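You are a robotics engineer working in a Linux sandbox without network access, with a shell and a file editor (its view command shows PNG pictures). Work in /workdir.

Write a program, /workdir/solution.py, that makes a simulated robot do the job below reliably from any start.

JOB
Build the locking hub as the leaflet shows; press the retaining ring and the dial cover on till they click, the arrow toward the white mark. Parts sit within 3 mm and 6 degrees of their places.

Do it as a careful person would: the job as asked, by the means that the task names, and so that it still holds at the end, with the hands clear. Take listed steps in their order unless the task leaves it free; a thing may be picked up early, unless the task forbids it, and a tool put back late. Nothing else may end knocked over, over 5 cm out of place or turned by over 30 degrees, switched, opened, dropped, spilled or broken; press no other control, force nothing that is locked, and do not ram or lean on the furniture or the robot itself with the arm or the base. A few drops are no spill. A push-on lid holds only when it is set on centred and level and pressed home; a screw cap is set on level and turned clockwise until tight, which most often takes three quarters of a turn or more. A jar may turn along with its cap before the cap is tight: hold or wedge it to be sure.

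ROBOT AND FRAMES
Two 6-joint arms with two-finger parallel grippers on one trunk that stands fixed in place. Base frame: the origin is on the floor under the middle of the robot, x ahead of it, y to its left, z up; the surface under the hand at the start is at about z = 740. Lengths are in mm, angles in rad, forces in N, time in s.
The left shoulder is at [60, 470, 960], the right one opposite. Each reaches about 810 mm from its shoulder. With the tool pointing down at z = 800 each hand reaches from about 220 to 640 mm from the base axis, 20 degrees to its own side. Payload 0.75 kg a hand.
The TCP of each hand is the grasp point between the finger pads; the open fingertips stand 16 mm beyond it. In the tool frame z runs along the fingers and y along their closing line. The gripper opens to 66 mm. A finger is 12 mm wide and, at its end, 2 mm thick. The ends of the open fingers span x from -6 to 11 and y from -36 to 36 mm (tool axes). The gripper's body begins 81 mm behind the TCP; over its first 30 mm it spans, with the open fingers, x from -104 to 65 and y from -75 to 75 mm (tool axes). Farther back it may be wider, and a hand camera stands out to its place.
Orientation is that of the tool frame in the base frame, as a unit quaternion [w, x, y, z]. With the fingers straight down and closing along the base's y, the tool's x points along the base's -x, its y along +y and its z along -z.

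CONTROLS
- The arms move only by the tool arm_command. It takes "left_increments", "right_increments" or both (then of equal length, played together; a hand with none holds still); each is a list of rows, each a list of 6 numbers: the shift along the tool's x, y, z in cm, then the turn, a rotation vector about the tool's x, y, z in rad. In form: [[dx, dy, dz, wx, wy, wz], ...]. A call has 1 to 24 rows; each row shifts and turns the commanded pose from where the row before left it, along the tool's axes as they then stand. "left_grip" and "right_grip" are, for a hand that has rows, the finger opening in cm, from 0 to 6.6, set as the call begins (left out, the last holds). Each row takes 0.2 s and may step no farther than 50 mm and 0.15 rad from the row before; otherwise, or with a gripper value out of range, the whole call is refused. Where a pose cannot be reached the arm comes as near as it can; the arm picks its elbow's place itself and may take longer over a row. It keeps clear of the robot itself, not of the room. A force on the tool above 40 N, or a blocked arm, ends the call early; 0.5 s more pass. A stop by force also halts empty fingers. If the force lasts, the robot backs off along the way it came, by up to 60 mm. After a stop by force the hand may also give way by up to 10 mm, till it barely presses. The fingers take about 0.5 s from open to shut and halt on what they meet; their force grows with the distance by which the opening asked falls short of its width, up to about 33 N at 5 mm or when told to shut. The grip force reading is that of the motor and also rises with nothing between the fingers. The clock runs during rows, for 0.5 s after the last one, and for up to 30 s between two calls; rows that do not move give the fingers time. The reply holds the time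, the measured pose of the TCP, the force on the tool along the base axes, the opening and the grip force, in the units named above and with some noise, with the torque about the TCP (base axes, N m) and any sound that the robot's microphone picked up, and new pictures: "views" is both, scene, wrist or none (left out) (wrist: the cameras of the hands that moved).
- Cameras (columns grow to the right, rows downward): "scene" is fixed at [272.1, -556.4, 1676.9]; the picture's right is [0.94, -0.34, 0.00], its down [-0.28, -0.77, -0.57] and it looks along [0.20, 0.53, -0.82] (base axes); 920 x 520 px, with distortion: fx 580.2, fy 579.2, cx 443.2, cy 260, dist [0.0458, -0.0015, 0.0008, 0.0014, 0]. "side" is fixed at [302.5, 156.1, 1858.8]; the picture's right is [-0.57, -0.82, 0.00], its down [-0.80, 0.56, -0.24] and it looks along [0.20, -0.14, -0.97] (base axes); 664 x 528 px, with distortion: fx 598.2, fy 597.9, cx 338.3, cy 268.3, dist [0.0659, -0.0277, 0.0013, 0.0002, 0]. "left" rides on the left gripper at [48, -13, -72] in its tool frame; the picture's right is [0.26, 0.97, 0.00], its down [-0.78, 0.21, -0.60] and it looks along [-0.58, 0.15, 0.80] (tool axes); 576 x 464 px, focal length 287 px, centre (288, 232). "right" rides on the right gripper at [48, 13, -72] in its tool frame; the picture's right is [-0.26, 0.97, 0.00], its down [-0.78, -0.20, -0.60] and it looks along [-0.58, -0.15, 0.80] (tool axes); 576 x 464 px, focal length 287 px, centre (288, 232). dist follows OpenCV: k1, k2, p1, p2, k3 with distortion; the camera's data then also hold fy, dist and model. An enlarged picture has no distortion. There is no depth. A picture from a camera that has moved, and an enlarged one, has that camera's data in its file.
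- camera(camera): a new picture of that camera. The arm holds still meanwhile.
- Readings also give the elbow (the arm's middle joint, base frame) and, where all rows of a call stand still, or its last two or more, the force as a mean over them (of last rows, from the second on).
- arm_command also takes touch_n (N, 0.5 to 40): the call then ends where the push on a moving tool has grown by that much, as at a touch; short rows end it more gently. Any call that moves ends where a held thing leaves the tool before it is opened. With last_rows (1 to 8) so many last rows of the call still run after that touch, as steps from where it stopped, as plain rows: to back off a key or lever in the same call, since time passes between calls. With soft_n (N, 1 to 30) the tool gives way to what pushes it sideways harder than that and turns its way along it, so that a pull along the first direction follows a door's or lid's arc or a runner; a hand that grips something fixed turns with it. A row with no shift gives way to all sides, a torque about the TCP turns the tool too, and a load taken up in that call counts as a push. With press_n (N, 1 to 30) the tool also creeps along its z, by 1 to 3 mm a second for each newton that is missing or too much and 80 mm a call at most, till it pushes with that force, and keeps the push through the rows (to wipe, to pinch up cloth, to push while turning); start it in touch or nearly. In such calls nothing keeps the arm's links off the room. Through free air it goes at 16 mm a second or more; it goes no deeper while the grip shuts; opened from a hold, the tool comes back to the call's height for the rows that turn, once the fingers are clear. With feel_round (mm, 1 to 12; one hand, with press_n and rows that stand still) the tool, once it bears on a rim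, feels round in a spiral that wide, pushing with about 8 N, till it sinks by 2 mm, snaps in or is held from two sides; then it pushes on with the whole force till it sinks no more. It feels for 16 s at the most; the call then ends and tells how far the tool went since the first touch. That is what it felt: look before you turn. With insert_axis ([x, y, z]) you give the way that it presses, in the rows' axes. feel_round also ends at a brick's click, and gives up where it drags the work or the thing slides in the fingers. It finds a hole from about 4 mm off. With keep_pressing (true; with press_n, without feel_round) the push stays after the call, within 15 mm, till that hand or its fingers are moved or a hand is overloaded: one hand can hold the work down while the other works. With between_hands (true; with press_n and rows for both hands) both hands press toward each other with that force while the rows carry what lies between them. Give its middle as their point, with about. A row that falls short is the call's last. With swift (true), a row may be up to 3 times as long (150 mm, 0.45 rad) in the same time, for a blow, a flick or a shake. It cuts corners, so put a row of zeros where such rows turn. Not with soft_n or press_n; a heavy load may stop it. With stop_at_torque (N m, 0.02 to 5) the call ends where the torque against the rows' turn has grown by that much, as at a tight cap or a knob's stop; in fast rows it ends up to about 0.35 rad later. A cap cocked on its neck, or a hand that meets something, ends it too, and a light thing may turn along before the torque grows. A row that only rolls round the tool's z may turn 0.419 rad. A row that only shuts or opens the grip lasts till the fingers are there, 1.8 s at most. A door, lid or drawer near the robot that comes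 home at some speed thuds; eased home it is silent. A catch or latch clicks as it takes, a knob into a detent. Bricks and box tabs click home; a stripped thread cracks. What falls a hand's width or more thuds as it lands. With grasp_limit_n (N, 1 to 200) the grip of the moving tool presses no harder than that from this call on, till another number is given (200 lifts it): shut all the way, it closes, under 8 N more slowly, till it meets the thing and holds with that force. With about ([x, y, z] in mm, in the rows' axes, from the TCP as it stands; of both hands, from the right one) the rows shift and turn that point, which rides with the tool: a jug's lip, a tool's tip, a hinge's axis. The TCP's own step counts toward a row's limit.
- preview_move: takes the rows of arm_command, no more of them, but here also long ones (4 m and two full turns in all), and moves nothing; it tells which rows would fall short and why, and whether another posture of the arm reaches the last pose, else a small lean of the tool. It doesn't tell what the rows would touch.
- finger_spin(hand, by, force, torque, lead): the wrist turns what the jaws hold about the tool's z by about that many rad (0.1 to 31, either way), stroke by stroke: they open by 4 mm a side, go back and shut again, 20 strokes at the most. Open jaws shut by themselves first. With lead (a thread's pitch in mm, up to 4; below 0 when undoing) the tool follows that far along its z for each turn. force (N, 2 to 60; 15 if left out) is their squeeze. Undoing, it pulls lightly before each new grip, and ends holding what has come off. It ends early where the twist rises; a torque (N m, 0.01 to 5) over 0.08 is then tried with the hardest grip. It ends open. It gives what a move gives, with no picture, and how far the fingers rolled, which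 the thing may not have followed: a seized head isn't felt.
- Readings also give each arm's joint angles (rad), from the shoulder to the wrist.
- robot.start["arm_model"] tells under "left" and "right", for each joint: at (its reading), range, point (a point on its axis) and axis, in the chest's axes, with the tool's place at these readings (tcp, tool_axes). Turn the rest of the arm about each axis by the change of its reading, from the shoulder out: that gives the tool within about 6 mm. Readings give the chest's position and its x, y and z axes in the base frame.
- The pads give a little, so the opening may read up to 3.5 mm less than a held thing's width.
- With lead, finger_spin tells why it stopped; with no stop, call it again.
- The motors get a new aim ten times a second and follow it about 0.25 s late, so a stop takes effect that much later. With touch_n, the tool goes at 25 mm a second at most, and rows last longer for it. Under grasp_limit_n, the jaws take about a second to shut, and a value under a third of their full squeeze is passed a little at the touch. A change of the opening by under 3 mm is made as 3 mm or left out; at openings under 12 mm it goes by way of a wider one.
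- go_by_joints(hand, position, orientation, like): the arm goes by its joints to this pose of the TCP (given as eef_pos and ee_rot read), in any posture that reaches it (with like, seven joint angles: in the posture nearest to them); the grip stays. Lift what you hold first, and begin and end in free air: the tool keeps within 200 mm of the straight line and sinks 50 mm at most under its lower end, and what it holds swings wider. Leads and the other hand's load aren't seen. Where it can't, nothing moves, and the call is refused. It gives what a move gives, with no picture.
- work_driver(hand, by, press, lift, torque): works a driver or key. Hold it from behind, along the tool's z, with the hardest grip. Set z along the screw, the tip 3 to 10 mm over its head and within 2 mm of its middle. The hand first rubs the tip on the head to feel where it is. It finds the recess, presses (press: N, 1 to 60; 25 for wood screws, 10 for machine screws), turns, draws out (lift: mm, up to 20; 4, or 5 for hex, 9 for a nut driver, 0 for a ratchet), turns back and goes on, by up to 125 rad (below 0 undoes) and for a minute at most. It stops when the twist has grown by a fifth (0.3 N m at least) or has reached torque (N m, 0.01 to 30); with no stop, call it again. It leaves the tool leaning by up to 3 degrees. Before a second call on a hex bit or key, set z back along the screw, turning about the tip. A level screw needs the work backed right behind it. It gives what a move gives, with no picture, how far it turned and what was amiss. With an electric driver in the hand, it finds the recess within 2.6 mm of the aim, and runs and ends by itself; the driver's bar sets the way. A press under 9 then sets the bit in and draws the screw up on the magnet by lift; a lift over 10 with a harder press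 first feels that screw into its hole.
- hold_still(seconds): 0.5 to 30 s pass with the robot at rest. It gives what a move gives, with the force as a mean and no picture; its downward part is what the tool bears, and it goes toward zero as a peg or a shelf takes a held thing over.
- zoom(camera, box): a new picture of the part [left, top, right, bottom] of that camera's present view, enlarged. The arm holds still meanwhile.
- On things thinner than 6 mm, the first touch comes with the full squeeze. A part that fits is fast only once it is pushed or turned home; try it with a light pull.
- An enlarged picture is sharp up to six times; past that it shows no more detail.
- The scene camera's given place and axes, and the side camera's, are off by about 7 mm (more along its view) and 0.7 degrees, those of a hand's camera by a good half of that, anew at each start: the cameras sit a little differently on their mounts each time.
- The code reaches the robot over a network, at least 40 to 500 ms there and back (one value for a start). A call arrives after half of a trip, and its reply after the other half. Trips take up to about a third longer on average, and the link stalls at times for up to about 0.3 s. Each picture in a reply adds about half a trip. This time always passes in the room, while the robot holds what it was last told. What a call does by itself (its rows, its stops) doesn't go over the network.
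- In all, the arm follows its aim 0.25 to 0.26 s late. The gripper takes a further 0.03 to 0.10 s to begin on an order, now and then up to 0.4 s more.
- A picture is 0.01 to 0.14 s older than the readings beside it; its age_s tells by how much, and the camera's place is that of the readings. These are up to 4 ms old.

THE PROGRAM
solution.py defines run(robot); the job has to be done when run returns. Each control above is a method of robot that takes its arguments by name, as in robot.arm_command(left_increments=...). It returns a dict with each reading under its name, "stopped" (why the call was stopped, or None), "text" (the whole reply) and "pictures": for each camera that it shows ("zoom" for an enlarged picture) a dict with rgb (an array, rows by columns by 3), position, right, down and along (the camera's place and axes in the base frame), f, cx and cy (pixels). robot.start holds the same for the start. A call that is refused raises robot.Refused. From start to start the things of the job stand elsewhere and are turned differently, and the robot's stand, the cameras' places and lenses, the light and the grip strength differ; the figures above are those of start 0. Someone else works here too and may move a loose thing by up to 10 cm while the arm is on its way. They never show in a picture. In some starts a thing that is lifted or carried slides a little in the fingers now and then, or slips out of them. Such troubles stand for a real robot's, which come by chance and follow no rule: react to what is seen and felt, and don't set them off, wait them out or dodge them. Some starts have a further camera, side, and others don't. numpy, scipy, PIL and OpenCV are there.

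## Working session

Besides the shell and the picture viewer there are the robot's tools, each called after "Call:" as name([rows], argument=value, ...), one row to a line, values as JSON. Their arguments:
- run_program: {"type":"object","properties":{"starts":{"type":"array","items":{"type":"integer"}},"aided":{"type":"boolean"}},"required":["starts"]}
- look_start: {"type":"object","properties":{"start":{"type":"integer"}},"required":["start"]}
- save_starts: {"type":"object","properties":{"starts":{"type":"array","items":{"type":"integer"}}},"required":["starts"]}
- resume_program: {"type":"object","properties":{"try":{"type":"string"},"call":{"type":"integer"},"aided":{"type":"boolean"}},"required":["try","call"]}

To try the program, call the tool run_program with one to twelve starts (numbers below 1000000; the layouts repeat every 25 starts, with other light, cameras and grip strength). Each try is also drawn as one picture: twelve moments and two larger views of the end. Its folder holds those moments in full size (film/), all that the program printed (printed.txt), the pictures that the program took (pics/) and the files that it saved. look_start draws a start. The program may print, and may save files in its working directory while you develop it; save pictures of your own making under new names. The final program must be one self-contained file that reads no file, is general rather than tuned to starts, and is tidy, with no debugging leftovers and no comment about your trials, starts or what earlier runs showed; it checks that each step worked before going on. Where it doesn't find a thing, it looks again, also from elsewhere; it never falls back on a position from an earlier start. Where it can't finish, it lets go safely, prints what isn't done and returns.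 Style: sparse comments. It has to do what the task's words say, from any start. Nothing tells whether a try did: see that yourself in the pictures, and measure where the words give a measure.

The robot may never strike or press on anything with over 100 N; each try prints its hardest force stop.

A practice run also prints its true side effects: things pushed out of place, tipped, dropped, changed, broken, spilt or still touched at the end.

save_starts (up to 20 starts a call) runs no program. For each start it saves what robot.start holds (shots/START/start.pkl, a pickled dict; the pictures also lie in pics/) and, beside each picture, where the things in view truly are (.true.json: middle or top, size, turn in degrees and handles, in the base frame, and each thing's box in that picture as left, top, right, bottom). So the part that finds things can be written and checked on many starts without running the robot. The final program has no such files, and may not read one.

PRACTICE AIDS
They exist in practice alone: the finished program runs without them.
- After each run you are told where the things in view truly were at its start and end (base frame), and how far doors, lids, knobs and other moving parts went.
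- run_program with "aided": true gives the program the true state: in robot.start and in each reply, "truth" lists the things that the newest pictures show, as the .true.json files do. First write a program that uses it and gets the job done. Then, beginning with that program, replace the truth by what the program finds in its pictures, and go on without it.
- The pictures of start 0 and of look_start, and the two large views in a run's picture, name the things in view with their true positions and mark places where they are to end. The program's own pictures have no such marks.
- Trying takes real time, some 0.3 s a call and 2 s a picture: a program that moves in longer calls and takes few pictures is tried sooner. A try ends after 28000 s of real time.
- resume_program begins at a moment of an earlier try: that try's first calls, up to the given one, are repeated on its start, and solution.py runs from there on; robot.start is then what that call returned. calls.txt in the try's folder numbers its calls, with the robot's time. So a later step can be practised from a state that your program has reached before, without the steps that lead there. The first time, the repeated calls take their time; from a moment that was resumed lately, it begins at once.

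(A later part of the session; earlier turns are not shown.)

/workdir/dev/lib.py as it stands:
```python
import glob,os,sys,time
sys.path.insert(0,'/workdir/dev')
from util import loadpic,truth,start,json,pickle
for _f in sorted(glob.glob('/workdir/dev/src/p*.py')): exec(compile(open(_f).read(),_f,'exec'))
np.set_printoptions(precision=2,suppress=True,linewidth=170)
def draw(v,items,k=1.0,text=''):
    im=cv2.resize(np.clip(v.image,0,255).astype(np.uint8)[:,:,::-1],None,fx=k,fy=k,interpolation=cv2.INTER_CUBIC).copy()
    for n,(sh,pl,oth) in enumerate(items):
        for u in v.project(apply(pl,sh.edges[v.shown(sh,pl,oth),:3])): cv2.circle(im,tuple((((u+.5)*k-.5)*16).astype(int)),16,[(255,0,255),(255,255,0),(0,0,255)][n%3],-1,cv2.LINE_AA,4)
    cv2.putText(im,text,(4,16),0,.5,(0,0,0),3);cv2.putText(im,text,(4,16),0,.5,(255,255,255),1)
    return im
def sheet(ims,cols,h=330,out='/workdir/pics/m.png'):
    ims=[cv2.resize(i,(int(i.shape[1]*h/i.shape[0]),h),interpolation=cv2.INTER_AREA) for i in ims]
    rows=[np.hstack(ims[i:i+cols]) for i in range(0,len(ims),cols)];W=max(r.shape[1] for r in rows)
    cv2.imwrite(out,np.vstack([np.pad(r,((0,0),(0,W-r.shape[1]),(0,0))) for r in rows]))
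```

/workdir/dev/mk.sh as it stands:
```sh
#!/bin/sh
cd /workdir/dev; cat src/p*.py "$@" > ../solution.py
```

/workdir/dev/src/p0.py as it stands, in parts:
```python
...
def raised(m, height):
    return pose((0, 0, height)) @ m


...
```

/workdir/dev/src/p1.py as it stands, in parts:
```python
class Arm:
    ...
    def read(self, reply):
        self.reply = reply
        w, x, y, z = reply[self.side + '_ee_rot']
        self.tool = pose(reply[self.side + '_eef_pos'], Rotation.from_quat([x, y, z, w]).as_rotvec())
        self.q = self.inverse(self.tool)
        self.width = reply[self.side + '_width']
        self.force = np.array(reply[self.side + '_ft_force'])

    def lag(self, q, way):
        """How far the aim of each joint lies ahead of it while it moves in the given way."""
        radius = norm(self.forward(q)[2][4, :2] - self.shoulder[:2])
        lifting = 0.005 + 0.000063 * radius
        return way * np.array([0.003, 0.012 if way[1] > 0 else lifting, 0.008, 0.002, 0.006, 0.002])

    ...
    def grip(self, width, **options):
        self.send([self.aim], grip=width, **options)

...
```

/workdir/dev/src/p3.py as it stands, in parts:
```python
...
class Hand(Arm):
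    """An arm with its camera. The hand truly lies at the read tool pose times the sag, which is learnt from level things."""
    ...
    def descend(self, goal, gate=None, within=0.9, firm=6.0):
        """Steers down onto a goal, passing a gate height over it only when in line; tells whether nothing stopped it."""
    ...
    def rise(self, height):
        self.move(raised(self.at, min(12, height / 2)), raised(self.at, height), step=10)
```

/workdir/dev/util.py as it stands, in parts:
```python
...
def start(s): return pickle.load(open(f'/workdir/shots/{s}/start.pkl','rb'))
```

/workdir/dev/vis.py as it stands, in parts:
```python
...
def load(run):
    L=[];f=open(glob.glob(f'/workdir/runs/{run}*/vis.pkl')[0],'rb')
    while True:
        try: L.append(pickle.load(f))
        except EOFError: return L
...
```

```bash
cd /workdir && cat dev/src/p5.py
```

```text
FIELDS = [(x, y) for x in (370, 630) for y in (-440, -100, 240)]
EASIEST_FIRST = (COVER, RETURN_SPRING, DIAL_SPRING, WASHER, RING, CUP, CLUTCH, GEAR)


class Scout(Planner):
    """Finds the hub and the parts."""

    def __init__(self, robot):
        super().__init__({side: Hand(robot, side) for side in ('left', 'right')}, make_parts())
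        self.robot, self.right = robot, self.hands['right']
        self.done = []
        self.camera_errors = {}

    def park(self, hand, aside=-0.1):
        home = hand.facing(hand.shoulder + (230, aside * hand.shoulder[1], 30), 0)
        if norm(hand.offset(home)) > 40:
            self.travel(hand, home)

    def use(self, hand):
        for other in self.hands.values():
            if other is not hand:
                self.park(other)

    def viewpoint(self, hand, at, distance):
        """A pose from which the hand's camera looks down on a point."""
        lean = np.interp(norm(at[:2] - hand.shoulder[:2]), (400, 750), (-5 * DEG, 25 * DEG))
        return hand.facing(at, lean) @ pose((8, 0, -distance))

    def outlooks(self):
        """Ever more views of the table, each with the field that it covers: from the fixed cameras, then from the hands."""
        cameras = [name for name in ('side', 'scene') if name in self.robot.start['pictures']]
        for aside in (-0.1, 0.35):
            for hand in self.hands.values():
                self.park(hand, aside)
            for name in cameras:
                picture = self.robot.start['pictures'][name]
                boxes = [View(picture).box([(x + u, y + v, z) for u in (-170, 170) for v in (-210, 210) for z in (TABLE, TABLE + 50)])
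                         for x, y in FIELDS]
                pictures = [self.robot.zoom(camera=name, box=box)['pictures']['zoom'] for box in boxes]
                error = pose(self.camera_errors.get(name, (0, 0, 0)))
                yield name, [(View(zoom, error, table_colour(picture)), field) for zoom, field in zip(pictures, FIELDS)]
        for y in range(-520, 400, 150):
            hand = self.hands['left' if y > 0 else 'right']
            self.use(hand)
            for x in (330, 480, 630):
                self.travel(hand, self.viewpoint(hand, np.array([x, y, TABLE]), 190))
                hand.grip(66)
                yield None, [(hand.look(), (x + 60, y))]

    def spot(self, shape, height, views, taken=()):
        """The place of a shape in some views, if it shows there."""
        leads = [(fit, view, guess) for view, field in views for fit, guess in view.scan(shape, np.r_[field, height], (150, 190))
                 if all(norm(guess[:2, 3] - place[:2, 3]) > radius for place, radius in taken)]
        best = 0.5, None
        for _, view, guess in sorted(leads, key=lambda lead: -lead[0])[:5]:
            score, place = view.locate(shape, guess, 10, (5, 5, 3, 0.12))
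            if score > best[0] and view.has_colour(shape, place):
                best = score, place
            if best[0] > 0.68:
                break
        return best[1]

    def survey(self):
        """Looks for all that has no known place."""
        for camera, views in self.outlooks():
            if self.hub is None or camera and camera not in self.camera_errors:
                self.anchor(camera, views)
            if self.hub is None:
                continue
            for part in sorted(self.parts, key=lambda part: EASIEST_FIRST.index(part.shape)):
                if part.place is None:
                    taken = [(self.hub, 75)] + [(other.place, other.shape.radius) for other in self.parts if other.place is not None]
                    part.place = self.spot(part.shape, TABLE + part.shape.height + (12 if part.shape.height < 6 else 3), views, taken)
            if camera:
                self.map_board(views)
            if all(part.place is not None for part in self.parts):
                return
        if self.hub is None:
            raise Failed('the hub was not found')

    def anchor(self, camera, views):
        """Finds the hub, and by it the error of a fixed camera."""
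        seen = self.spot(HUB, TABLE + 90, views)
        if seen is not None and self.hub is None:
            self.measure_hub(seen)
        if seen is not None and self.hub is not None and camera:
            self.camera_errors[camera] = (*(self.hub - seen)[:2, 3], 0)
            for view, _ in views:
                view.camera = pose(self.camera_errors[camera]) @ view.camera

    def map_board(self, views):
        for view, field in views:
            image, known = view.plan(np.r_[field, TABLE + 10], (150, 180), 15)
            red, blue = np.moveaxis(chroma(image) - view.table, -1, 0)
            cells = np.argwhere(known & (red < -0.3) & (blue > 0.5) & (image[..., 2] > 60))
            self.board = np.vstack([self.board] + [(*(field + 15 * (cell - (10, 12))), 11, TABLE + 10) for cell in cells])

    def measure_hub(self, guess):
        hand = self.right
        self.use(hand)
        self.travel(hand, self.viewpoint(hand, guess[:3, 3], 110))
        view = hand.look()
        score, place = view.locate(HUB, level(guess), 60, (15, 15, 15, 0.1), heights=(0, 8, -8))
        if score > 0.55:
            place = hand.level_by(place, view)
            self.hub = max((place @ spin(turn) for turn in sixths(0)), key=lambda m: whiteness(view, m))

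    def see_hub(self, view, hidden_by=()):
        others = list(hidden_by) + [(part.shape, self.seated(part)) for part in self.done]
        score, place = view.locate(STUDDED_HUB, self.hub, 12, (5, 5, 5, 0.03), others, turn=0.05)
        if score < 0.45:
            raise Again('the hub is not in sight')
        self.hub = self.right.level_by(place, view)

    def seated(self, part):
        return self.hub @ pose((0, 0, part.seat), (0, 0, part.turns[0]))

    def see(self, hand, part, reach, turn=None):
        """Measures a part where it lies."""
        view = hand.look(part.shape.hull(part.place, reach))
        spread = min(2 + reach / 2, 12)
        score, place = view.locate(part.shape, part.place, reach, (spread, spread, spread, 0.04 if reach < 20 else 0.12),
                                   turn=turn, heights=(0,) if reach < 20 else (0, 8, -8))
        if score < 0.55 or reach >= 20 and not view.has_colour(part.shape, place):
            part.place = None
            raise Again(f'the {part.name} is not where it was')
        if part.shape is COVER and reach >= 20:
            place = max((place, place @ spin(np.pi)), key=lambda m: arrow(view, m))
        place = hand.level_by(place, view) if tilt(place) < (8 if reach >= 20 else 3) * DEG else place
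        if part.shape in (WASHER, RING) and reach >= 20:
            score, rails = view.locate(RAILS, raised(place, -part.shape.height), 3, (1, 1, 0.5, 0.005), [(part.shape, place)])
            part.ways = ACROSS_RAILS if score > 0.3 else ANY_WAY
            place = place @ spin(heading(inv(place) @ rails))
        part.place = place

    def see_held(self, hand, view, others=()):
        part, grip = hand.held
        score, place = view.locate(part.shape, hand.at @ grip, 4, (2, 2, 2, 0.05), others, turn=0.06)
        if score < 0.45:
            raise Again(f'the {part.name} has slipped')
        hand.held = part, inv(hand.at) @ place


class Job(Scout):
    def pick(self, hand, part, grasp):
        def goal(height):
            return raised(part.place @ grasp, height)

        self.travel(hand, goal(part.depth + 34))
        hand.grip(part.opening)
        self.see(hand, part, 12, 0.1)
        hand.move(goal(part.depth + 15))
        hand.descend(goal(part.depth + 7))
        self.see(hand, part, 5, 0.05)
        hand.descend(goal(0), part.depth, 0.6 if part.width > 60 else 1.0)
        self.see(hand, part, 4, 0.05)
        hand.held = part, inv(hand.at) @ part.place
        hand.grip(0)
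        hand.rise(30)
        self.see_held(hand, hand.look(part.shape.hull(hand.at @ hand.held[1], 6)))

    def let_go(self, hand, opening):
        hand.forget()
        hand.grip(opening)
        hand.rise(35)

    def put_down(self, hand, spot):
        part, grip = hand.held
        self.travel(hand, raised(spot, 40) @ inv(grip), raised(spot, 15) @ inv(grip))
        hand.descend(raised(spot, -20) @ inv(grip), firm=5)
        self.let_go(hand, part.opening)
        part.place = level(part.place)
        part.ways = ANY_WAY if part.ways is ACROSS_RAILS else part.ways

    def fetch(self, part):
        for _ in range(4):
            hand = self.plan(part)[0]
            self.use(hand)
            self.travel(hand, self.viewpoint(hand, part.place[:3, 3], 100))
            hand.grip(66)
            self.see(hand, part, 50)
            hand, grasp, spot = self.plan(part)
            self.use(hand)
            self.pick(hand, part, grasp)
            if spot is None:
                return
            self.put_down(hand, spot)
        raise Failed(f'the {part.name} could not be brought to the hub')

    def watch(self):
        """Measures the hub and the held part in one picture."""
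        hand = self.right
        part, grip = hand.held
        around_hub = apply(self.hub, [(x, y, 0) for x, y in around(85 if part.shape is COVER else 55, 12)])
        view = hand.look(np.vstack([around_hub, part.shape.hull(hand.at @ grip, 5)]))
        self.see_held(hand, view, [(HUB, self.hub)])
        self.see_hub(view, [(part.shape, hand.at @ hand.held[1])])
        return inv(self.hub) @ hand.at @ hand.held[1]

    def insert(self, part):
        hand = self.right
        turn = self.best_turn(part, inv(hand.held[1]))[1]

        def goal(height):
            return self.hub @ pose((0, 0, height), (0, 0, turn)) @ inv(hand.held[1])

        self.travel(hand, goal(part.entry + 34))
        for _ in range(3):
            self.watch()
            hand.move(goal(part.entry + 16))
            hand.descend(goal(part.entry + 7))
            self.watch()
            hand.descend(goal(part.release), part.entry - part.release)
            now = self.watch()
            if now[2, 3] < part.release + (4 if part.clicks else 2):
                break
            hand.rise(part.entry + 30 - now[2, 3])
        else:
            raise Failed(f'the {part.name} does not go in')
        if part.shape is COVER:
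            self.press()
        self.let_go(hand, part.width + 4)
        if part.shape is RING:
            self.push(part)
            self.press()
            hand.rise(35)
        part.place = self.seated(part)
        self.check(part)

    def push(self, part):
        hand = self.right
        hand.grip(part.push)
        grasp = min((part.grasp(way, lean) for way in ANY_WAY for lean in LEANS[2:]),
                    key=lambda g: strain(hand, raised(self.hub, part.seat) @ g))
        tips = apply(grasp, [(x, 0, 16) for x in (-1.45, 8.1)])
        lowest = tips[tips[:, 2].argmin()]
        grasp = pose(-lowest) @ grasp
        self.travel(hand, raised(self.hub, 25) @ grasp)
        self.see_hub(hand.look(HUB.hull(self.hub, 5)), [(part.shape, part.place)])
        hand.descend(raised(self.hub, part.seat - 4) @ grasp, 10)

    def press(self):
        hand = self.right
        for force in (12, 20, 27, 32, 35):
            hand.press(force)
            if hand.reply['stopped'] or 'click' in hand.reply['text']:
                break

    def check(self, part):
        hand = self.right
        self.travel(hand, self.viewpoint(hand, self.hub[:3, 3], 70))
        hand.grip(66)
        view = hand.look(HUB.hull(self.hub, 10))
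        self.see_hub(view, [(part.shape, part.place)])
        others = [(HUB, self.hub)] + [(other.shape, self.seated(other)) for other in self.done]
        score, place = view.locate(part.shape, self.seated(part), 5, (2, 2, 2, 0.03), others, turn=0.05)
        print(part.name, 'seat', score, (inv(self.hub) @ place)[:3, 3], tilt(inv(self.hub) @ place) / DEG)

    def fit(self, part):
        for _ in range(4):
            try:
                if part.place is None:
                    self.survey()
                if part.place is None:
                    raise Failed(f'the {part.name} was not found')
                self.fetch(part)
                return self.insert(part)
            except Again as trouble:
                print(trouble)
                if any(hand.held for hand in self.hands.values()):
                    raise
                part.place = None
        raise Failed(f'the {part.name} could not be fitted')

    def build(self):
        self.survey()
        for part in self.parts:
            self.fit(part)
            self.done.append(part)
        self.park(self.right)


def brightness(view, place, points):
    pixels = view.project(apply(place, points))
    return np.where(view.open_at(pixels), view.sample(view.blurred(1), pixels).min(1), np.nan)


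def whiteness(view, hub):
    """How much the white mark stands out on the hub's side where this pose has it."""
    if apply(inv(hub), view.eye)[0] < 60:
        return 0
    stripe, left, right = (np.median(brightness(view, hub, [(50 * np.cos(a), 50 * np.sin(a), -z) for z in range(4, 24, 2)]))
                           for a in (0, 0.16, -0.16))
    return np.nan_to_num(stripe - max(left, right))


def arrow(view, cover):
    return np.nanmean(brightness(view, cover, [(x, y, 18.1) for x in range(9, 17) for y in (-1, 0, 1)]))


def run(robot):
    Job(robot).build()
```

```bash
cd /workdir && cat dev/dbg.py && sed -n 165,330p runs/023_start0/log.txt | cut -c1-330
```

```text
import pickle,functools,time,os,traceback
np.set_printoptions(precision=2,suppress=True,linewidth=170)
_VIS=[];_S={'n':0,'job':None,'calls':0}
_NAMES={id(v):k for k,v in list(globals().items()) if isinstance(v,Shape)}
def _log(*a):
    with open('log.txt','a') as f: print(*a,file=f)
_loc=View.locate
def _locate(self,shape,guess,reach,spread,others=(),**k):
    t=time.time();s,m=_loc(self,shape,guess,reach,spread,others,**k)
    if not hasattr(self,'png'): self.png=cv2.imencode('.jpg',self.image.astype(np.uint8),[1,98,cv2.IMWRITE_JPEG_SAMPLING_FACTOR,cv2.IMWRITE_JPEG_SAMPLING_FACTOR_444])[1]
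    d={a:b for a,b in self.__dict__.items() if a not in('image','clear','cache')};d['clear']=np.packbits(self.clear)
    with open('vis.pkl','ab') as f: pickle.dump(dict(view=d,shape=_NAMES[id(shape)],guess=guess,reach=reach,spread=spread,others=[(_NAMES[id(a)],b) for a,b in others],k=k,score=s,place=m,call=_S['calls']),f)
    if 'mute' in _S: _S['mute'].append('%.2f'%s);_S['n']+=1;return s,m
    _log('   v%d %s r%g %.2f'%(_S['n'],_NAMES[id(shape)],reach,s),m[:3,3].round(1),'d',(m-guess)[:3,3].round(1),'tilt',(m[:2,2]/DEG).round(1),'yaw %.1f %.1fs'%(heading(m)/DEG,time.time()-t));_S['n']+=1
    return s,m
View.locate=_locate
def _wrap(cls,name,post=None):
    f=getattr(cls,name)
    def g(self,*a,**k):
        if post is None: _log('%d'%_S['calls'],name,*[getattr(x,'name',getattr(x,'side','')) for x in a])
        c=_S['calls'];r=f(self,*a,**k)
        if post: _log('  %d'%_S['calls'],name,'(%d)'%(_S['calls']-c),post(self,r,*a))
        return r
    setattr(cls,name,g)
def _pose(m): return '%s tilt %s yaw %.1f'%(m[:3,3].round(1),(m[:2,2]/DEG).round(1),heading(m)/DEG)
for _n in ('pick','put_down','insert','push','check','survey','fit'):
    if hasattr(Job,_n): _wrap(Job,_n)
def _surv(s,r):
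    T=s.robot.truth;return 'hub %s board %d '%(s.hub[:3,3].round(),len(s.board))+' '.join('%s %s'%(p.name.split()[0],None if p.place is None else (p.place[:2,3]-(T[p.name]['centre'][:2] if p.name in T else 0)).round()) for p in s.parts)
_wrap(Job,'survey',_surv)
_spot=Scout.spot
def _sp(s,*a):
    _S['mute']=[];r=_spot(s,*a);m=_S.pop('mute');_S.setdefault('sp',[]).append('%s %s'%(_NAMES[id(a[0])],'/'.join(m)))
    return r
Scout.spot=_sp
_mb=Scout.map_board
def _mbb(s,v): _mb(s,v);_log('  spot',_S['n'],*_S.pop('sp',[]))
Scout.map_board=_mbb
_wrap(Job,'watch',lambda s,r:_pose(r))
_wrap(Planner,'plan',lambda s,r,p:'%s lean %.0f q %s spot %s'%(r[0].side,np.arccos(-r[1][2,2])/DEG,r[0].inverse(p.place@r[1]),None if r[2] is None else r[2][:2,3]))
_wrap(Hand,'calibrate',lambda s,r,*a:s.mount)
_TR=[]
_de=Hand.descend;_st=Arm.steer
def _descend(s,g,*a,**k):
    _S['g']=g;_TR[:]=['%.1f,%.1f,%.0f'%tuple(-s.offset(g))];_S['quiet']=1;r=_de(s,g,*a,**k);_S['quiet']=0
    _log('  %d descend'%_S['calls'],r,' '.join(_TR));s.robot.flush();return r
def _steer(s,*a):
    _st(s,*a);_TR.append('%.1f,%.1f,%.0f'%tuple(-s.offset(_S['g']))+('(F%.0f)'%s.force[2] if s.force[2]>4.5 else ''))
Hand.descend=_descend;Arm.steer=_steer
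_wrap(Arm,'press',lambda s,r,f:'%s F %s at %s %s'%(f,s.mean_force(),s.tool[:3,3],s.reply['stopped']))
_wrap(Arm,'grip',lambda s,r,w:'%.0f -> %.1f'%(w,s.width))
class _Robot:
    def __init__(s,r): s.r=r;s.start=r.start;s.Refused=r.Refused;s.now={};s.truth={t['name']:t for t in _things(r.start)}
    def flush(s):
        for t in s.now.values():
            o=s.truth.get(t['name']);k=lambda t:(t.get('centre',t.get('middle')),t.get('yaw'),t.get('tilt'))
            if o and k(o)!=k(t): _log('      T',t['name'],*k(t))
            s.truth[t['name']]=t
    def __getattr__(s,n):
        def f(**k):
            _S['calls']+=1;r=getattr(s.r,n)(**k)
            for l in r['text'].split('\n'):
                if any(w in l for w in('sound','click','thud','heard','stopped in','fell short','left the','short')): _log('  %d !!'%_S['calls'],l[:230])
            s.now.update({t['name']:t for t in _things(r)})
            if not _S.get('quiet'): s.flush()
            return r
        return f
def _things(r):
    t=r.get('truth') or []
    return t.get('things',[]) if isinstance(t,dict) else t
_run=run
def run(robot):
    try: _run(_Robot(robot))
    except Exception: _log(traceback.format_exc());print(traceback.format_exc()[-400:])
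  207 plan (0) left lean 8 q [-0.52 -0.38  0.71  0.12  1.15 -0.91] spot [300.  80.]
207 pick left retaining ring 
  209 grip (1) 58 -> 58.0
   v67 RING r12 0.87 [573.8 194.5 765.2] d [-3.2 -1.2  0.7] tilt [3.1 0.5] yaw 30.0 0.1s
  216 descend True -0.2,0.6,9 -0.2,0.6,6 0.2,0.2,3 0.5,-0.1,2 1.1,-1.0,2 0.6,-1.0,-0
   v68 RING r5 0.89 [575.5 194.3 765.6] d [ 1.7 -0.1  0.4] tilt [3.2 0.4] yaw 30.0 0.1s
  223 descend True -1.1,-0.9,11 -0.8,0.2,7 -1.1,0.3,6 -0.4,0.0,3 0.5,-0.4,3 0.3,-0.3,1 0.1,0.1,0
   v69 RING r4 0.88 [576.2 194.4 765.4] d [ 0.7  0.1 -0.2] tilt [3.2 0.5] yaw 30.0 0.1s
  225 grip (1) 0 -> 38.5
      T retaining ring [581.0, 192.0, 798.0] -65.0 1
   v70 RING r4 0.90 [580.4 193.4 800.7] d [-0.1  0.3  0.7] tilt [2.6 0.7] yaw 30.3 0.1s
227 put_down left 
      T retaining ring [315.0, 81.0, 779.0] -135.0 1
      T retaining ring [301.0, 82.0, 752.0] -138.0 1
  233 descend False 1.9,1.7,33 1.4,0.1,30 -1.0,0.5,25 -1.1,1.0,24(F5) 0.8,-1.3,24(F12)
      T retaining ring [300.0, 79.0, 743.0] -138.0 2
      T retaining ring [301.0, 78.0, 742.0] -138.0 0
  234 grip (1) 58 -> 57.1
  235 plan (0) right lean 24 q [ 1.17 -0.51  1.09 -0.09  0.58  0.2 ] spot None
  239 grip (1) 66 -> 66.0
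   v71 RING r50 0.85 [299.1  81.9 743.4] d [-1.8  3.4 -5.6] tilt [-0.4 -0.6] yaw -45.0 0.1s
   v72 RAILS r3 0.00 [298.5  80.9 738. ] d [0. 0. 0.] tilt [-0. -0.] yaw -45.0 0.2s
  240 plan (0) right lean 24 q [ 1.18 -0.5   1.08 -0.1   0.57  0.21] spot None
240 pick right retaining ring 
  242 grip (1) 58 -> 58.0
   v73 RING r12 0.84 [297.7  81.9 745.3] d [-0.8  1.   2.2] tilt [0.6 0.2] yaw -45.0 0.0s
  248 descend True -0.5,-0.1,8 0.7,0.3,4 1.0,1.1,2 1.0,1.4,2 0.5,0.2,-1
   v74 RING r5 0.85 [297.6  82.1 744.9] d [-0.6  0.  -0.4] tilt [-0.   0.1] yaw -45.0 0.1s
  254 descend False 1.1,0.2,11 0.7,-0.8,6 0.7,-0.8,6 0.5,-0.0,5 0.2,-0.0,1 0.3,-0.0,1(F7)
   v75 RING r4 0.82 [297.9  82.2 744.9] d [0.3 0.  0.1] tilt [0. 0.] yaw -45.0 0.1s
      T retaining ring [304.0, 77.0, 743.0] -137.0 1
  256 grip (1) 0 -> 37.6
      T retaining ring [302.0, 77.0, 770.0] -137.0 1
   v76 RING r4 0.86 [299.4  80.5 772.8] d [-0.1 -0.4  1.6] tilt [1.1 0.9] yaw -44.8 0.1s
258 insert retaining ring
      T retaining ring [559.0, -51.0, 864.0] -152.0 1
   v77 RING r4 0.83 [557.4 -47.8 866.5] d [-0.2  0.1 -0.1] tilt [ 0.9 -0.4] yaw -60.1 0.1s
   v78 STUDDED_HUB r12 0.91 [559.  -47.4 827.6] d [-0.5 -0.1 -0.1] tilt [-0.1  0.4] yaw -179.6 0.2s
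  260 watch (1) [ 1.6  0.7 38.8] tilt [-1.   0.8] yaw 119.6
      T retaining ring [561.0, -49.0, 851.0] -151.0 1
  263 descend True 1.1,0.9,10 1.0,1.0,7 -0.9,-0.3,-1
      T retaining ring [559.0, -50.0, 839.0] -151.0 1
   v79 RING r4 0.72 [558.3 -47.4 841.8] d [ 0.4  0.1 -0.2] tilt [0.3 0.5] yaw -59.3 0.1s
   v80 STUDDED_HUB r12 0.87 [559.1 -47.1 827.7] d [ 0.2 -0.1  0.1] tilt [-0.  0.] yaw -179.6 0.2s
  264 watch (1) [ 0.8  0.2 14.1] tilt [-0.3 -0.4] yaw 120.3
  273 descend False -0.7,-0.2,11 -0.6,-0.1,10 -0.1,0.8,7 -0.0,1.5,6 -0.1,1.0,5 -0.7,0.3,4 -0.6,0.1,3 0.1,-0.2,1 0.3,0.0,1 0.7,0.6,0(F12)
      T retaining ring [560.0, -50.0, 829.0] -151.0 1
   v81 RING r4 0.69 [559.6 -46.7 831.2] d [-0.3 -0.   0.2] tilt [-0.3  0.6] yaw -59.1 0.1s
   v82 STUDDED_HUB r12 0.86 [559.4 -46.7 827.5] d [ 0.3  0.4 -0.2] tilt [ 0.1 -0. ] yaw -179.5 0.2s
  274 watch (1) [-0.3 -0.1  3.7] tilt [ 0.4 -0.6] yaw 120.4
      T retaining ring [560.0, -50.0, 829.0] -146.0 0
  275 grip (1) 44 -> 43.6
276 push retaining ring
  277 grip (1) 31 -> 30.6
   v83 STUDDED_HUB r12 0.90 [559.3 -46.9 827.8] d [-0.1 -0.2  0.3] tilt [-0.1 -0. ] yaw -179.7 0.2s
  288 descend False 0.9,3.3,26 -0.6,1.9,20 0.6,-1.1,16 -0.8,-1.6,10 -0.7,-1.2,10 0.6,-0.7,12 0.1,0.2,9 0.2,0.3,9 1.1,0.8,8 1.4,1.1,6(F9)
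  289 press (1) 12 F [-4.85 -3.99  8.62] at [561.7 -45.  849.8] None
  290 !! heard: snap
      T retaining ring [560.0, -50.0, 828.0] -146.0 1
  290 press (1) 20 F [ 7.38  6.43 24.  ] at [561.8 -45.2 848.4] None
  291 press (1) 27 F [-11.19  -9.22  25.49] at [561.9 -45.2 848.3] None
  292 press (1) 32 F [-3.78 -2.43 33.8 ] at [561.6 -45.5 848.3] None
      T retaining ring [560.0, -50.0, 828.0] -148.0 0
  293 press (1) 35 F [-1.83 -0.92 35.98] at [561.2 -46.1 848.5] None
  294 !! stopped in row 3 (right hand): the force on the tool passed its limit at 42 N (the readings are from after the stop); the commanded pose is now the measured one
294 check retaining ring
  296 grip (1) 66 -> 65.5
   v84 STUDDED_HUB r12 0.84 [559.6 -47.2 827.6] d [ 0.3 -0.2 -0.2] tilt [ 0. -0.] yaw -179.8 0.3s
   v85 RING r5 0.87 [559.9 -47.  829.6] d [0.3 0.2 0. ] tilt [-0.6 -0.5] yaw -179.8 0.1s
297 fit return spring
  297 plan (0) right lean 24 q [ 0.99 -0.62  1.33 -0.09  0.44  0.01] spot None
  299 grip (1) 66 -> 65.5
   v86 RETURN_SPRING r50 0.81 [373.8   0.6 751.2] d [0.7 4.7 1.3] tilt [ 0.2 -0.1] yaw 0.0 0.1s
  300 plan (0) right lean 24 q [ 0.97 -0.61  1.29  0.07  0.47 -0.13] spot None
300 pick right return spring 
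  302 grip (1) 66 -> 65.5
   v87 RETURN_SPRING r12 0.85 [372.9   1.2 752.3] d [-1.3  0.8  1.1] tilt [0. 0.] yaw 0.0 0.1s
  306 descend True -0.2,0.2,10 -1.1,-0.5,3 -1.9,-1.5,-1
   v88 RETURN_SPRING r5 0.83 [373.    1.3 752.7] d [0.  0.1 0.4] tilt [ 0.1 -0. ] yaw 0.0 0.1s
  312 descend True -2.0,-1.5,12 -0.4,-0.0,10 -0.4,-0.2,7 -1.4,-0.3,3 -1.0,1.0,2 -0.7,1.4,0
   v89 RETURN_SPRING r4 0.78 [372.8   1.4 752.8] d [-0.2  0.1  0.1] tilt [ 0. -0.] yaw 0.0 0.1s
      T return spring [374.0, -4.0, 747.0] -128.0 0
  314 grip (1) 0 -> 61.0
  315 !! stopped in row 4 (right hand): the held thing left the tool; the commanded pose is now the measured one
      T return spring [374.0, -5.0, 747.0] -130.0 0
315 survey
  316 !! stopped in row 1 (right hand): the held thing left the tool; the commanded pose is now the measured one
  spot 94 RETURN_SPRING 0.32/0.32/0.21/0.27
  spot 100 HUB 0.88 RETURN_SPRING 0.50/0.21/0.24/0.25/0.16
  328 survey (13) hub [560. -47. 828.] board 498 thrust [-1.  3.] drive [-1.  3.] retaining [-1.  3.] return [-1.  6.] clutch [-0.  1.] cam [ 0. -1.] dial [-0. -1.] dial [1. 3.]
  328 plan (0) right lean 24 q [ 1.01 -0.64  1.34 -0.19  0.42  0.39] spot None
  330 grip (1) 66 -> 66.0
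   v100 RETURN_SPRING r50 0.81 [374.2  -0.9 751.1] d [  0.9  -1.5 -10.1] tilt [0.  0.3] yaw -0.1 0.5s
  331 plan (0) right lean 24 q [ 0.97 -0.61  1.3   0.07  0.47 -0.13] spot None
331 pick right return spring 
  333 grip (1) 66 -> 66.0
   v101 RETURN_SPRING r12 0.84 [372.6   0.2 752.2] d [-1.6  0.5  1.1] tilt [-0.  -0.2] yaw -0.1 0.1s
  337 descend True 0.8,-0.7,7 0.4,-0.4,4 -0.2,-0.1,1
   v102 RETURN_SPRING r5 0.83 [372.4  -0.  752.6] d [-0.2  0.   0.4] tilt [-0.  -0.1] yaw -0.1 0.1s
  346 descend True -0.1,-0.1,14 -0.6,-0.4,12 -1.7,-0.6,7 -0.9,-0.2,7 -0.9,-0.1,7 0.1,0.1,6 0.2,-0.0,4 -0.3,-0.1,1 -0.3,-0.1,-0
   v103 RETURN_SPRING r4 0.80 [372.2   0.1 752.9] d [-0.1  0.2  0.3] tilt [0.  0.1] yaw -0.1 0.1s
  348 grip (1) 0 -> 61.0
  349 !! stopped in row 4 (right hand): the held thing left the tool; the commanded pose is now the measured one
      T return spring [377.0, -8.0, 747.0] -130.0 0
349 survey
  spot 105 RETURN_SPRING 0.85
  357 survey (8) hub [560. -47. 828.] board 668 thrust [-1.  3.] drive [-1.  3.] retaining [-1.  3.] return [-1.  0.] clutch [-0.  1.] cam [ 0. -1.] dial [-0. -1.] dial [1. 3.]
  357 plan (0) right lean 24 q [ 0.96 -0.63  1.35  0.08  0.42 -0.15] spot None
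  359 grip (1) 66 -> 66.0
   v105 RETURN_SPRING r50 0.82 [377.4  -3.4 751.1] d [ 1.3  4.4 -0.7] tilt [-0.2  0. ] yaw -0.0 0.1s
  360 plan (0) right lean 24 q [ 0.96 -0.61  1.3   0.08  0.47 -0.15] spot None
360 pick right return spring 
      T return spring [376.0, 50.0, 747.0] -128.0 0
  362 grip (1) 66 -> 66.0
   v106 RETURN_SPRING r12 0.00 [377.1  -3.4 751.1] d [0. 0. 0.] tilt [-0.  0.] yaw -0.0 0.1s
363 survey
  spot 108 RETURN_SPRING 0.87
  371 survey (8) hub [560. -47. 828.] board 838 thrust [-1.  3.] drive [-1.  3.] retaining [-1.  3.] return [-2.  0.] clutch [-0.  1.] cam [ 0. -1.] dial [-0. -1.] dial [1. 3.]
  371 plan (0) right lean 24 q [ 1.02 -0.45  0.95  0.04  0.72 -0.33] spot None
  374 grip (1) 66 -> 66.0
   v108 RETURN_SPRING r50 0.70 [375.8  54.6 749.7] d [ 1.6  4.2 -1.5] tilt [0.6 2.5] yaw 0.1 0.1s
  375 plan (0) right lean 24 q [ 1.03 -0.46  0.98  0.01  0.63 -0.03] spot None
375 pick right return spring 
  377 grip (1) 66 -> 66.0
   v109 RETURN_SPRING r12 0.83 [375.4  56.9 751.9] d [-1.4 -1.7  0.7] tilt [-0.5 -2.6] yaw 0.1 0.1s
  383 descend False 2.1,-3.1,7 1.1,-1.0,8 2.0,0.4,8 1.0,1.8,9 1.1,1.7,7
   v110 RETURN_SPRING r5 0.83 [374.5  54.6 752.6] d [-0.4  0.3  0.5] tilt [0.1 0.1] yaw 0.1 0.1s
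  389 descend False 1.4,1.4,20 0.6,-0.4,20 0.5,-0.6,20 2.0,2.0,21 1.3,1.6,20 0.9,0.8,17
   v111 RETURN_SPRING r4 0.85 [374.4  54.6 752.5] d [-0.1 -0.1 -0.1] tilt [-0.1 -0. ] yaw 0.1 0.1s
Traceback (most recent call last):
  File "solution.py", line 1178, in run
    try: _run(_Robot(robot))
         ~~~~^^^^^^^^^^^^^^^
  File "solution.py", line 1104, in run
    Job(robot).build()
    ~~~~~~~~~~~~~~~~^^
  File "solution.py", line 1080, in build
    self.fit(part)
    ~~~~~~~~^^^^^^
  File "solution.py", line 1126, in g
    c=_S['calls'];r=f(self,*a,**k)
                    ~^^^^^^^^^^^^^
  File "solution.py", line 1075, in fit
    raise Failed(f'the {part.name} could not be fitted')
<run_path>.Failed: the return spring could not be fitted
```

```bash
cd /workdir && ls runs/023_start0 runs/023_start0/pics | head -40; sed -n 312,320p runs/023_start0/calls.txt | cut -c1-600; ls runs/006_start0/pics | grep -E '049|054'; cd dev; python3 vis.py 023 88:90; cat vis.py
```

```text
runs/023_start0:
calls.txt
film
film.png
log.txt
pics
printed.txt
solution.py
vis.pkl

runs/023_start0/pics:
000_left.json
000_left.png
000_right.json
000_right.png
000_scene.json
000_scene.png
000_side.json
000_side.png
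007_zoom.json
007_zoom.png
008_zoom.json
008_zoom.png
009_zoom.json
009_zoom.png
010_zoom.json
010_zoom.png
011_zoom.json
011_zoom.png
012_zoom.json
012_zoom.png
016_right.json
016_right.png
023_zoom.json
023_zoom.png
027_zoom.json
027_zoom.png
034_zoom.json
034_zoom.png
043_zoom.json
312 425.7 s arm_command
313 425.9 s zoom
314 427.7 s arm_command
315 430.2 s arm_command
316 430.9 s arm_command
317 431.0 s zoom
318 431.2 s zoom
319 431.4 s zoom
320 431.6 s zoom
049_zoom.json
049_zoom.png
054_zoom.json
054_zoom.png
from lib import *
def load(run):
    L=[];f=open(glob.glob(f'/workdir/runs/{run}*/vis.pkl')[0],'rb')
    while True:
        try: L.append(pickle.load(f))
        except EOFError: return L
def view(r):
    v=View.__new__(View);v.__dict__.update(r['view']);v.image=cv2.imdecode(v.png,1).astype(np.float32);v.cache={}
    v.clear=np.unpackbits(v.clear)[:v.image.shape[0]*v.image.shape[1]].reshape(v.image.shape[:2]);return v
def oth(r): return [(globals()[a],b) for a,b in r['others']]
def show(r,n,place=None):
    return draw(view(r),[(globals()[r['shape']],r['place'] if place is None else place,oth(r))],text='%s %s %.2f'%(n,r['shape'],r['score']))
if __name__=='__main__':
    L=load(sys.argv[1]);ids=[]
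    for a in sys.argv[2:]:
        ids+=list(range(int(a.split(':')[0]),int(a.split(':')[1])+1)) if ':' in a else [int(a)]
    ids=[i for i in ids if i<len(L)]
    sheet([show(L[i],i) for i in ids],min(4,len(ids)) if len(ids)>6 else min(3,len(ids)),320 if len(ids)>6 else 440)
```

View /workdir/pics/m.png

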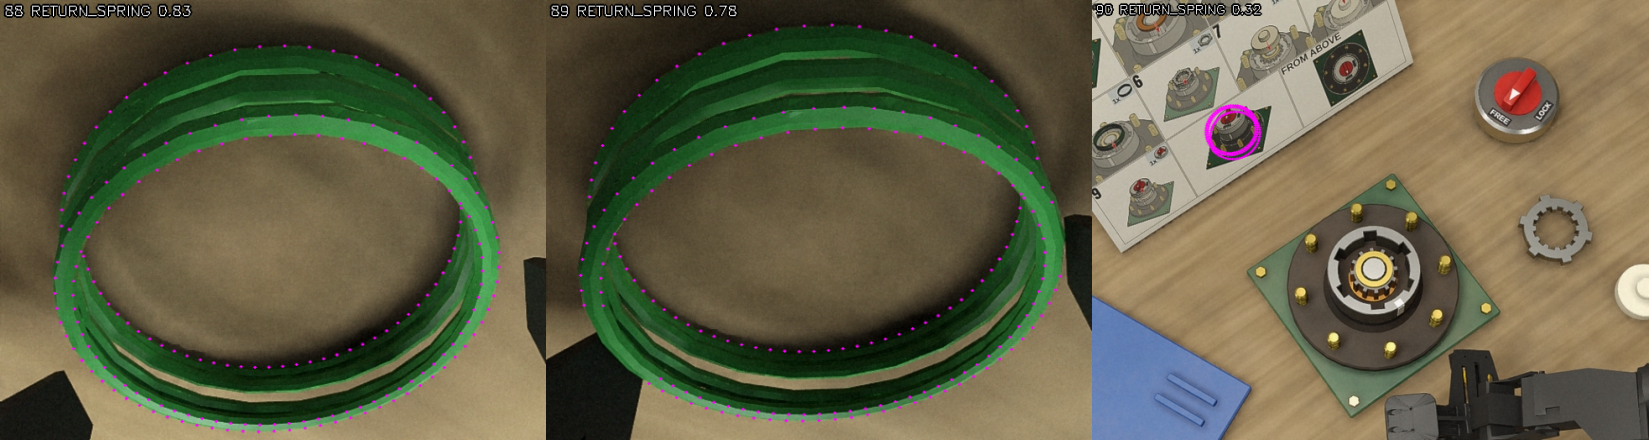

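View /workdir/runs/006_start0/pics/049_zoom.png

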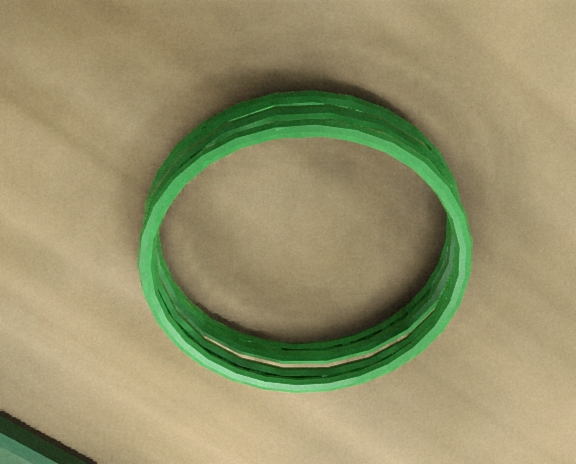

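```bash
cd /workdir/dev && cat > exp.py <<'EOF'
import pickle
np.set_printoptions(precision=2,suppress=True,linewidth=170)
class R:
    def __init__(s,r,n):
        s.r=r;s.start=dict(pickle.load(open('/workdir/shots/%d/start.pkl'%n,'rb')));s.first=dict(s.start)
        pics=s.start['pictures']
    def __getattr__(s,n): return getattr(s.r,n)
def T(r,name):
    t=r.get('truth') or []
    t=t.get('things',[]) if isinstance(t,dict) else t
    return [(x.get('centre',x.get('middle')),x.get('size'),x.get('yaw'),x.get('tilt')) for x in t if x['name']==name]
def run(robot):
    print(list(robot.start.keys()))
    h=Hand(R(robot,0),'right')
    h.read(robot.hold_still(seconds=0.5));h.aim=h.q.copy()
    print(h.tool[:3,3],h.width)
    r=robot.arm_command(right_increments=[[0]*6],right_grip=0,views='wrist');print(r['right_width'],r['right_gripper_force'],T(r,'return spring'),r['stopped'])
    for i in range(7):
        d=h.tool[:3,:3].T@np.array([0,0,.4])
        r=robot.arm_command(right_increments=[[*d,0,0,0]],views='wrist');print(r['right_eef_pos'],r['right_width'],r['right_gripper_force'],r['right_ft_force'],T(r,'return spring'),r['stopped'])
EOF
./mk.sh exp.py
```

```text
(no output)
```

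Call:
resume_program(try="023_start0", call=313, aided=true)

```text
start 0: the program ran to its end; ended at 435 s after 9 calls; force stops 1, the hardest at 42 N; side effects: lh return is still touched; picture: runs/024_start0/film.png
truly, at the start (base frame, mm): thrust washer middle [539.0, 275.0, 762.0], turned -65.0 degrees; drive gear middle [576.0, 364.0, 759.0], turned -170.0 degrees; return spring middle [374.0, -4.0, 747.0], turned -129.0 degrees; dial spring middle [412.0, -87.0, 746.0], turned -127.0 degrees; clutch ring middle [498.0, -266.0, 746.0], turned 100.0 degrees; cam cup middle [380.0, -301.0, 753.0], turned -125.0 degrees; retaining ring middle [577.0, 193.0, 762.0], turned -65.0 degrees; dial cover middle [651.0, -325.0, 766.0], turned -162.0 degrees
truly, at the end (base frame, mm): thrust washer middle [560.0, -50.0, 797.0], turned -151.0 degrees; drive gear middle [560.0, -50.0, 812.0], turned 150.0 degrees; return spring middle [371.0, -9.0, 750.0], turned -129.0 degrees; dial spring middle [412.0, -87.0, 746.0], turned -127.0 degrees; clutch ring middle [498.0, -266.0, 746.0], turned 100.0 degrees; cam cup middle [380.0, -301.0, 753.0], turned -125.0 degrees; retaining ring middle [560.0, -50.0, 828.0], turned -148.0 degrees; dial cover middle [651.0, -325.0, 766.0], turned -162.0 degrees; parts board middle [608.0, 257.0, 750.0], turned -65.0 degrees
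['stopped', 'text', 'time_s', 'left_eef_pos', 'left_ee_rot', 'left_ft_force', 'left_moment', 'left_width', 'left_gripper_force', 'left_joint angles', 'left_elbow', 'right_eef_pos', 'right_ee_rot', 'right_ft_force', 'right_moment', 'right_width', 'right_gripper_force', 'right_joint angles', 'right_elbow', 'chest position', 'chest axes', 'stops so far', '2.45 times; it has an f, cx and cy of its own', 'truth', 'pictures', 'arm_model']
[372.4   2.3 765.1] 65.5
61.0 32.8 [([374.0, -4.0, 747.0], [63.0, 63.0, 14.0], -128.0, 0)] None
[372.4, 1.7, 765.4] 61.0 32.7 [-3.1, -5.4, 2.0] [([374.0, -4.0, 747.0], [63.0, 63.0, 14.0], -128.0, 0)] None
[372.6, 1.3, 765.2] 61.0 32.3 [-0.5, -1.6, -1.1] [([374.0, -5.0, 747.0], [63.0, 63.0, 14.0], -128.0, 0)] None
[371.8, 0.6, 765.0] 61.0 32.7 [0.2, -2.2, -0.2] [([374.0, -5.0, 747.0], [63.0, 63.0, 14.0], -129.0, 0)] None
[371.6, 0.0, 765.0] 61.0 32.9 [1.5, 1.5, -0.9] [([373.0, -6.0, 747.0], [63.0, 63.0, 14.0], -129.0, 0)] None
[370.5, -1.5, 764.9] 61.0 32.6 [1.4, 3.0, -2.9] [([372.0, -7.0, 747.0], [63.0, 63.0, 14.0], -129.0, 0)] None
[369.9, -2.3, 765.1] 61.0 33.0 [2.2, 5.7, -5.1] [([371.0, -9.0, 747.0], [63.0, 63.0, 14.0], -129.0, 0)] None
[369.7, -2.9, 767.7] 61.0 33.2 [3.8, 5.4, -5.6] [([371.0, -9.0, 750.0], [63.0, 63.0, 14.0], -129.0, 1)] None
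```

```bash
cd /workdir/dev && sed -i 's/for i in range(7):/for i in range(16):/' exp.py && ./mk.sh exp.py
```

```text
(no output)
```

Call:
resume_program(try="023_start0", call=313, aided=true)

```text
start 0: the program ran to its end; ended at 443 s after 18 calls; force stops 0; side effects: lh return is still touched; picture: runs/025_start0/film.png
truly, at the start (base frame, mm): thrust washer middle [539.0, 275.0, 762.0], turned -65.0 degrees; drive gear middle [576.0, 364.0, 759.0], turned -170.0 degrees; return spring middle [374.0, -4.0, 747.0], turned -129.0 degrees; dial spring middle [412.0, -87.0, 746.0], turned -127.0 degrees; clutch ring middle [498.0, -266.0, 746.0], turned 100.0 degrees; cam cup middle [380.0, -301.0, 753.0], turned -125.0 degrees; retaining ring middle [577.0, 193.0, 762.0], turned -65.0 degrees; dial cover middle [651.0, -325.0, 766.0], turned -162.0 degrees
truly, at the end (base frame, mm): thrust washer middle [560.0, -50.0, 797.0], turned -151.0 degrees; drive gear middle [560.0, -50.0, 812.0], turned 150.0 degrees; return spring middle [370.0, -11.0, 784.0], turned -129.0 degrees; dial spring middle [412.0, -87.0, 746.0], turned -127.0 degrees; clutch ring middle [498.0, -266.0, 746.0], turned 100.0 degrees; cam cup middle [380.0, -301.0, 753.0], turned -125.0 degrees; retaining ring middle [560.0, -50.0, 828.0], turned -148.0 degrees; dial cover middle [651.0, -325.0, 766.0], turned -162.0 degrees; parts board middle [608.0, 257.0, 750.0], turned -65.0 degrees
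['stopped', 'text', 'time_s', 'left_eef_pos', 'left_ee_rot', 'left_ft_force', 'left_moment', 'left_width', 'left_gripper_force', 'left_joint angles', 'left_elbow', 'right_eef_pos', 'right_ee_rot', 'right_ft_force', 'right_moment', 'right_width', 'right_gripper_force', 'right_joint angles', 'right_elbow', 'chest position', 'chest axes', 'stops so far', '2.45 times; it has an f, cx and cy of its own', 'truth', 'pictures', 'arm_model']
[372.4   2.3 765.1] 65.5
61.0 32.8 [([374.0, -4.0, 747.0], [63.0, 63.0, 14.0], -128.0, 0)] None
[372.5, 1.8, 765.4] 61.0 32.7 [-3.2, -5.5, 1.9] [([374.0, -4.0, 747.0], [63.0, 63.0, 14.0], -128.0, 0)] None
[372.6, 1.3, 765.2] 61.0 32.3 [-0.9, -2.1, -0.6] [([374.0, -5.0, 747.0], [63.0, 63.0, 14.0], -128.0, 0)] None
[371.9, 0.6, 765.0] 61.0 32.7 [0.2, -2.2, -0.3] [([374.0, -5.0, 747.0], [63.0, 63.0, 14.0], -129.0, 0)] None
[371.6, 0.0, 765.0] 61.0 32.9 [1.5, 1.5, -0.9] [([373.0, -6.0, 747.0], [63.0, 63.0, 14.0], -129.0, 0)] None
[370.5, -1.5, 765.0] 61.0 32.6 [1.5, 2.9, -2.9] [([372.0, -7.0, 747.0], [63.0, 63.0, 14.0], -129.0, 0)] None
[369.9, -2.3, 765.1] 61.0 33.0 [2.2, 5.6, -5.1] [([371.0, -9.0, 747.0], [63.0, 63.0, 14.0], -129.0, 0)] None
[369.7, -2.9, 767.7] 61.0 33.2 [3.8, 5.4, -5.6] [([371.0, -9.0, 750.0], [63.0, 63.0, 14.0], -129.0, 1)] None
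[369.7, -2.5, 772.8] 61.0 32.9 [3.6, 4.7, -5.8] [([371.0, -9.0, 755.0], [63.0, 63.0, 14.0], -129.0, 1)] None
[369.6, -2.6, 776.3] 61.0 32.6 [2.5, 4.7, -6.2] [([371.0, -9.0, 759.0], [63.0, 63.0, 14.0], -129.0, 1)] None
[369.8, -2.5, 780.9] 61.0 32.8 [3.0, 5.0, -5.0] [([371.0, -9.0, 763.0], [63.0, 63.0, 14.0], -129.0, 1)] None
[369.2, -2.8, 784.3] 61.0 32.5 [3.2, 4.8, -4.8] [([371.0, -9.0, 767.0], [63.0, 63.0, 14.0], -128.0, 1)] None
[369.6, -2.9, 789.3] 61.0 32.8 [1.7, 4.1, -4.6] [([371.0, -9.0, 771.0], [63.0, 63.0, 14.0], -128.0, 1)] None
[368.8, -4.3, 790.1] 61.0 32.8 [-1.0, -1.2, -4.8] [([370.0, -10.0, 772.0], [63.0, 63.0, 14.0], -128.0, 1)] None
[369.0, -4.0, 794.3] 61.0 32.6 [0.0, 0.4, -5.9] [([370.0, -10.0, 777.0], [63.0, 63.0, 14.0], -128.0, 1)] None
[368.4, -4.4, 798.2] 61.0 32.8 [0.2, 0.0, -5.5] [([370.0, -11.0, 780.0], [63.0, 63.0, 14.0], -128.0, 1)] None
[368.6, -4.5, 802.2] 61.0 33.5 [0.1, -1.6, -5.0] [([370.0, -11.0, 784.0], [63.0, 63.0, 14.0], -129.0, 1)] None
```

```bash
cd /workdir/dev && cat > exp.py <<'EOF'
np.set_printoptions(precision=2,suppress=True,linewidth=170)
def T(r,name):
    t=r.get('truth') or []
    t=t.get('things',[]) if isinstance(t,dict) else t
    return [(x.get('centre',x.get('middle')),x.get('yaw'),x.get('tilt')) for x in t if x['name']==name]
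def run(robot):
    h=Hand(robot,'right')
    h.aim=h.q+h.lag(h.q,np.array([0,1,-1,0,0,0]))
    print(h.tool[:3,3],h.width)
    for i in range(5):
        h.grip(0);print('grip',h.width)
        h.rise(30);print(h.tool[:3,3],h.width,T(h.reply,'return spring'),h.reply['stopped'])
        if h.reply['stopped']: print(h.reply['text']);break
        h.descend(raised(h.at,-40),firm=5);print(h.tool[:3,3],h.width,T(h.reply,'return spring'))
        h.grip(66)
EOF
./mk.sh exp.py
```

```text
(no output)
```

Call:
resume_program(try="023_start0", call=313, aided=true)

```text
start 0: the program crashed; ended at 426 s after 0 calls; force stops 0; side effects: none; picture: runs/026_start0/film.png
truly, at the start (base frame, mm): thrust washer middle [539.0, 275.0, 762.0], turned -65.0 degrees; drive gear middle [576.0, 364.0, 759.0], turned -170.0 degrees; return spring middle [374.0, -4.0, 747.0], turned -129.0 degrees; dial spring middle [412.0, -87.0, 746.0], turned -127.0 degrees; clutch ring middle [498.0, -266.0, 746.0], turned 100.0 degrees; cam cup middle [380.0, -301.0, 753.0], turned -125.0 degrees; retaining ring middle [577.0, 193.0, 762.0], turned -65.0 degrees; dial cover middle [651.0, -325.0, 766.0], turned -162.0 degrees
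truly, at the end (base frame, mm): thrust washer middle [560.0, -50.0, 797.0], turned -151.0 degrees; drive gear middle [560.0, -50.0, 812.0], turned 150.0 degrees; return spring middle [374.0, -4.0, 747.0], turned -129.0 degrees; dial spring middle [412.0, -87.0, 746.0], turned -127.0 degrees; clutch ring middle [498.0, -266.0, 746.0], turned 100.0 degrees; cam cup middle [380.0, -301.0, 753.0], turned -125.0 degrees; retaining ring middle [560.0, -50.0, 828.0], turned -148.0 degrees; dial cover middle [651.0, -325.0, 766.0], turned -162.0 degrees; parts board middle [608.0, 257.0, 750.0], turned -65.0 degrees
Traceback (most recent call last):
  File "solution.py", line 1111, in run
    h=Hand(robot,'right')
  File "solution.py", line 545, in __init__
    self.lens = View(robot.start['pictures'][side], inv(self.tool))
                     ~~~~~~~~~~~~~~~~~~~~~~~^^^^^^
KeyError: 'right'
```

```bash
cd /workdir/dev && sed -i "s|    h=Hand(robot,'right')|    import pickle;robot.start['pictures']=pickle.load(open('/workdir/shots/0/start.pkl','rb'))['pictures'];h=Hand(robot,'right')|" exp.py && ./mk.sh exp.py
```

```text
(no output)
```

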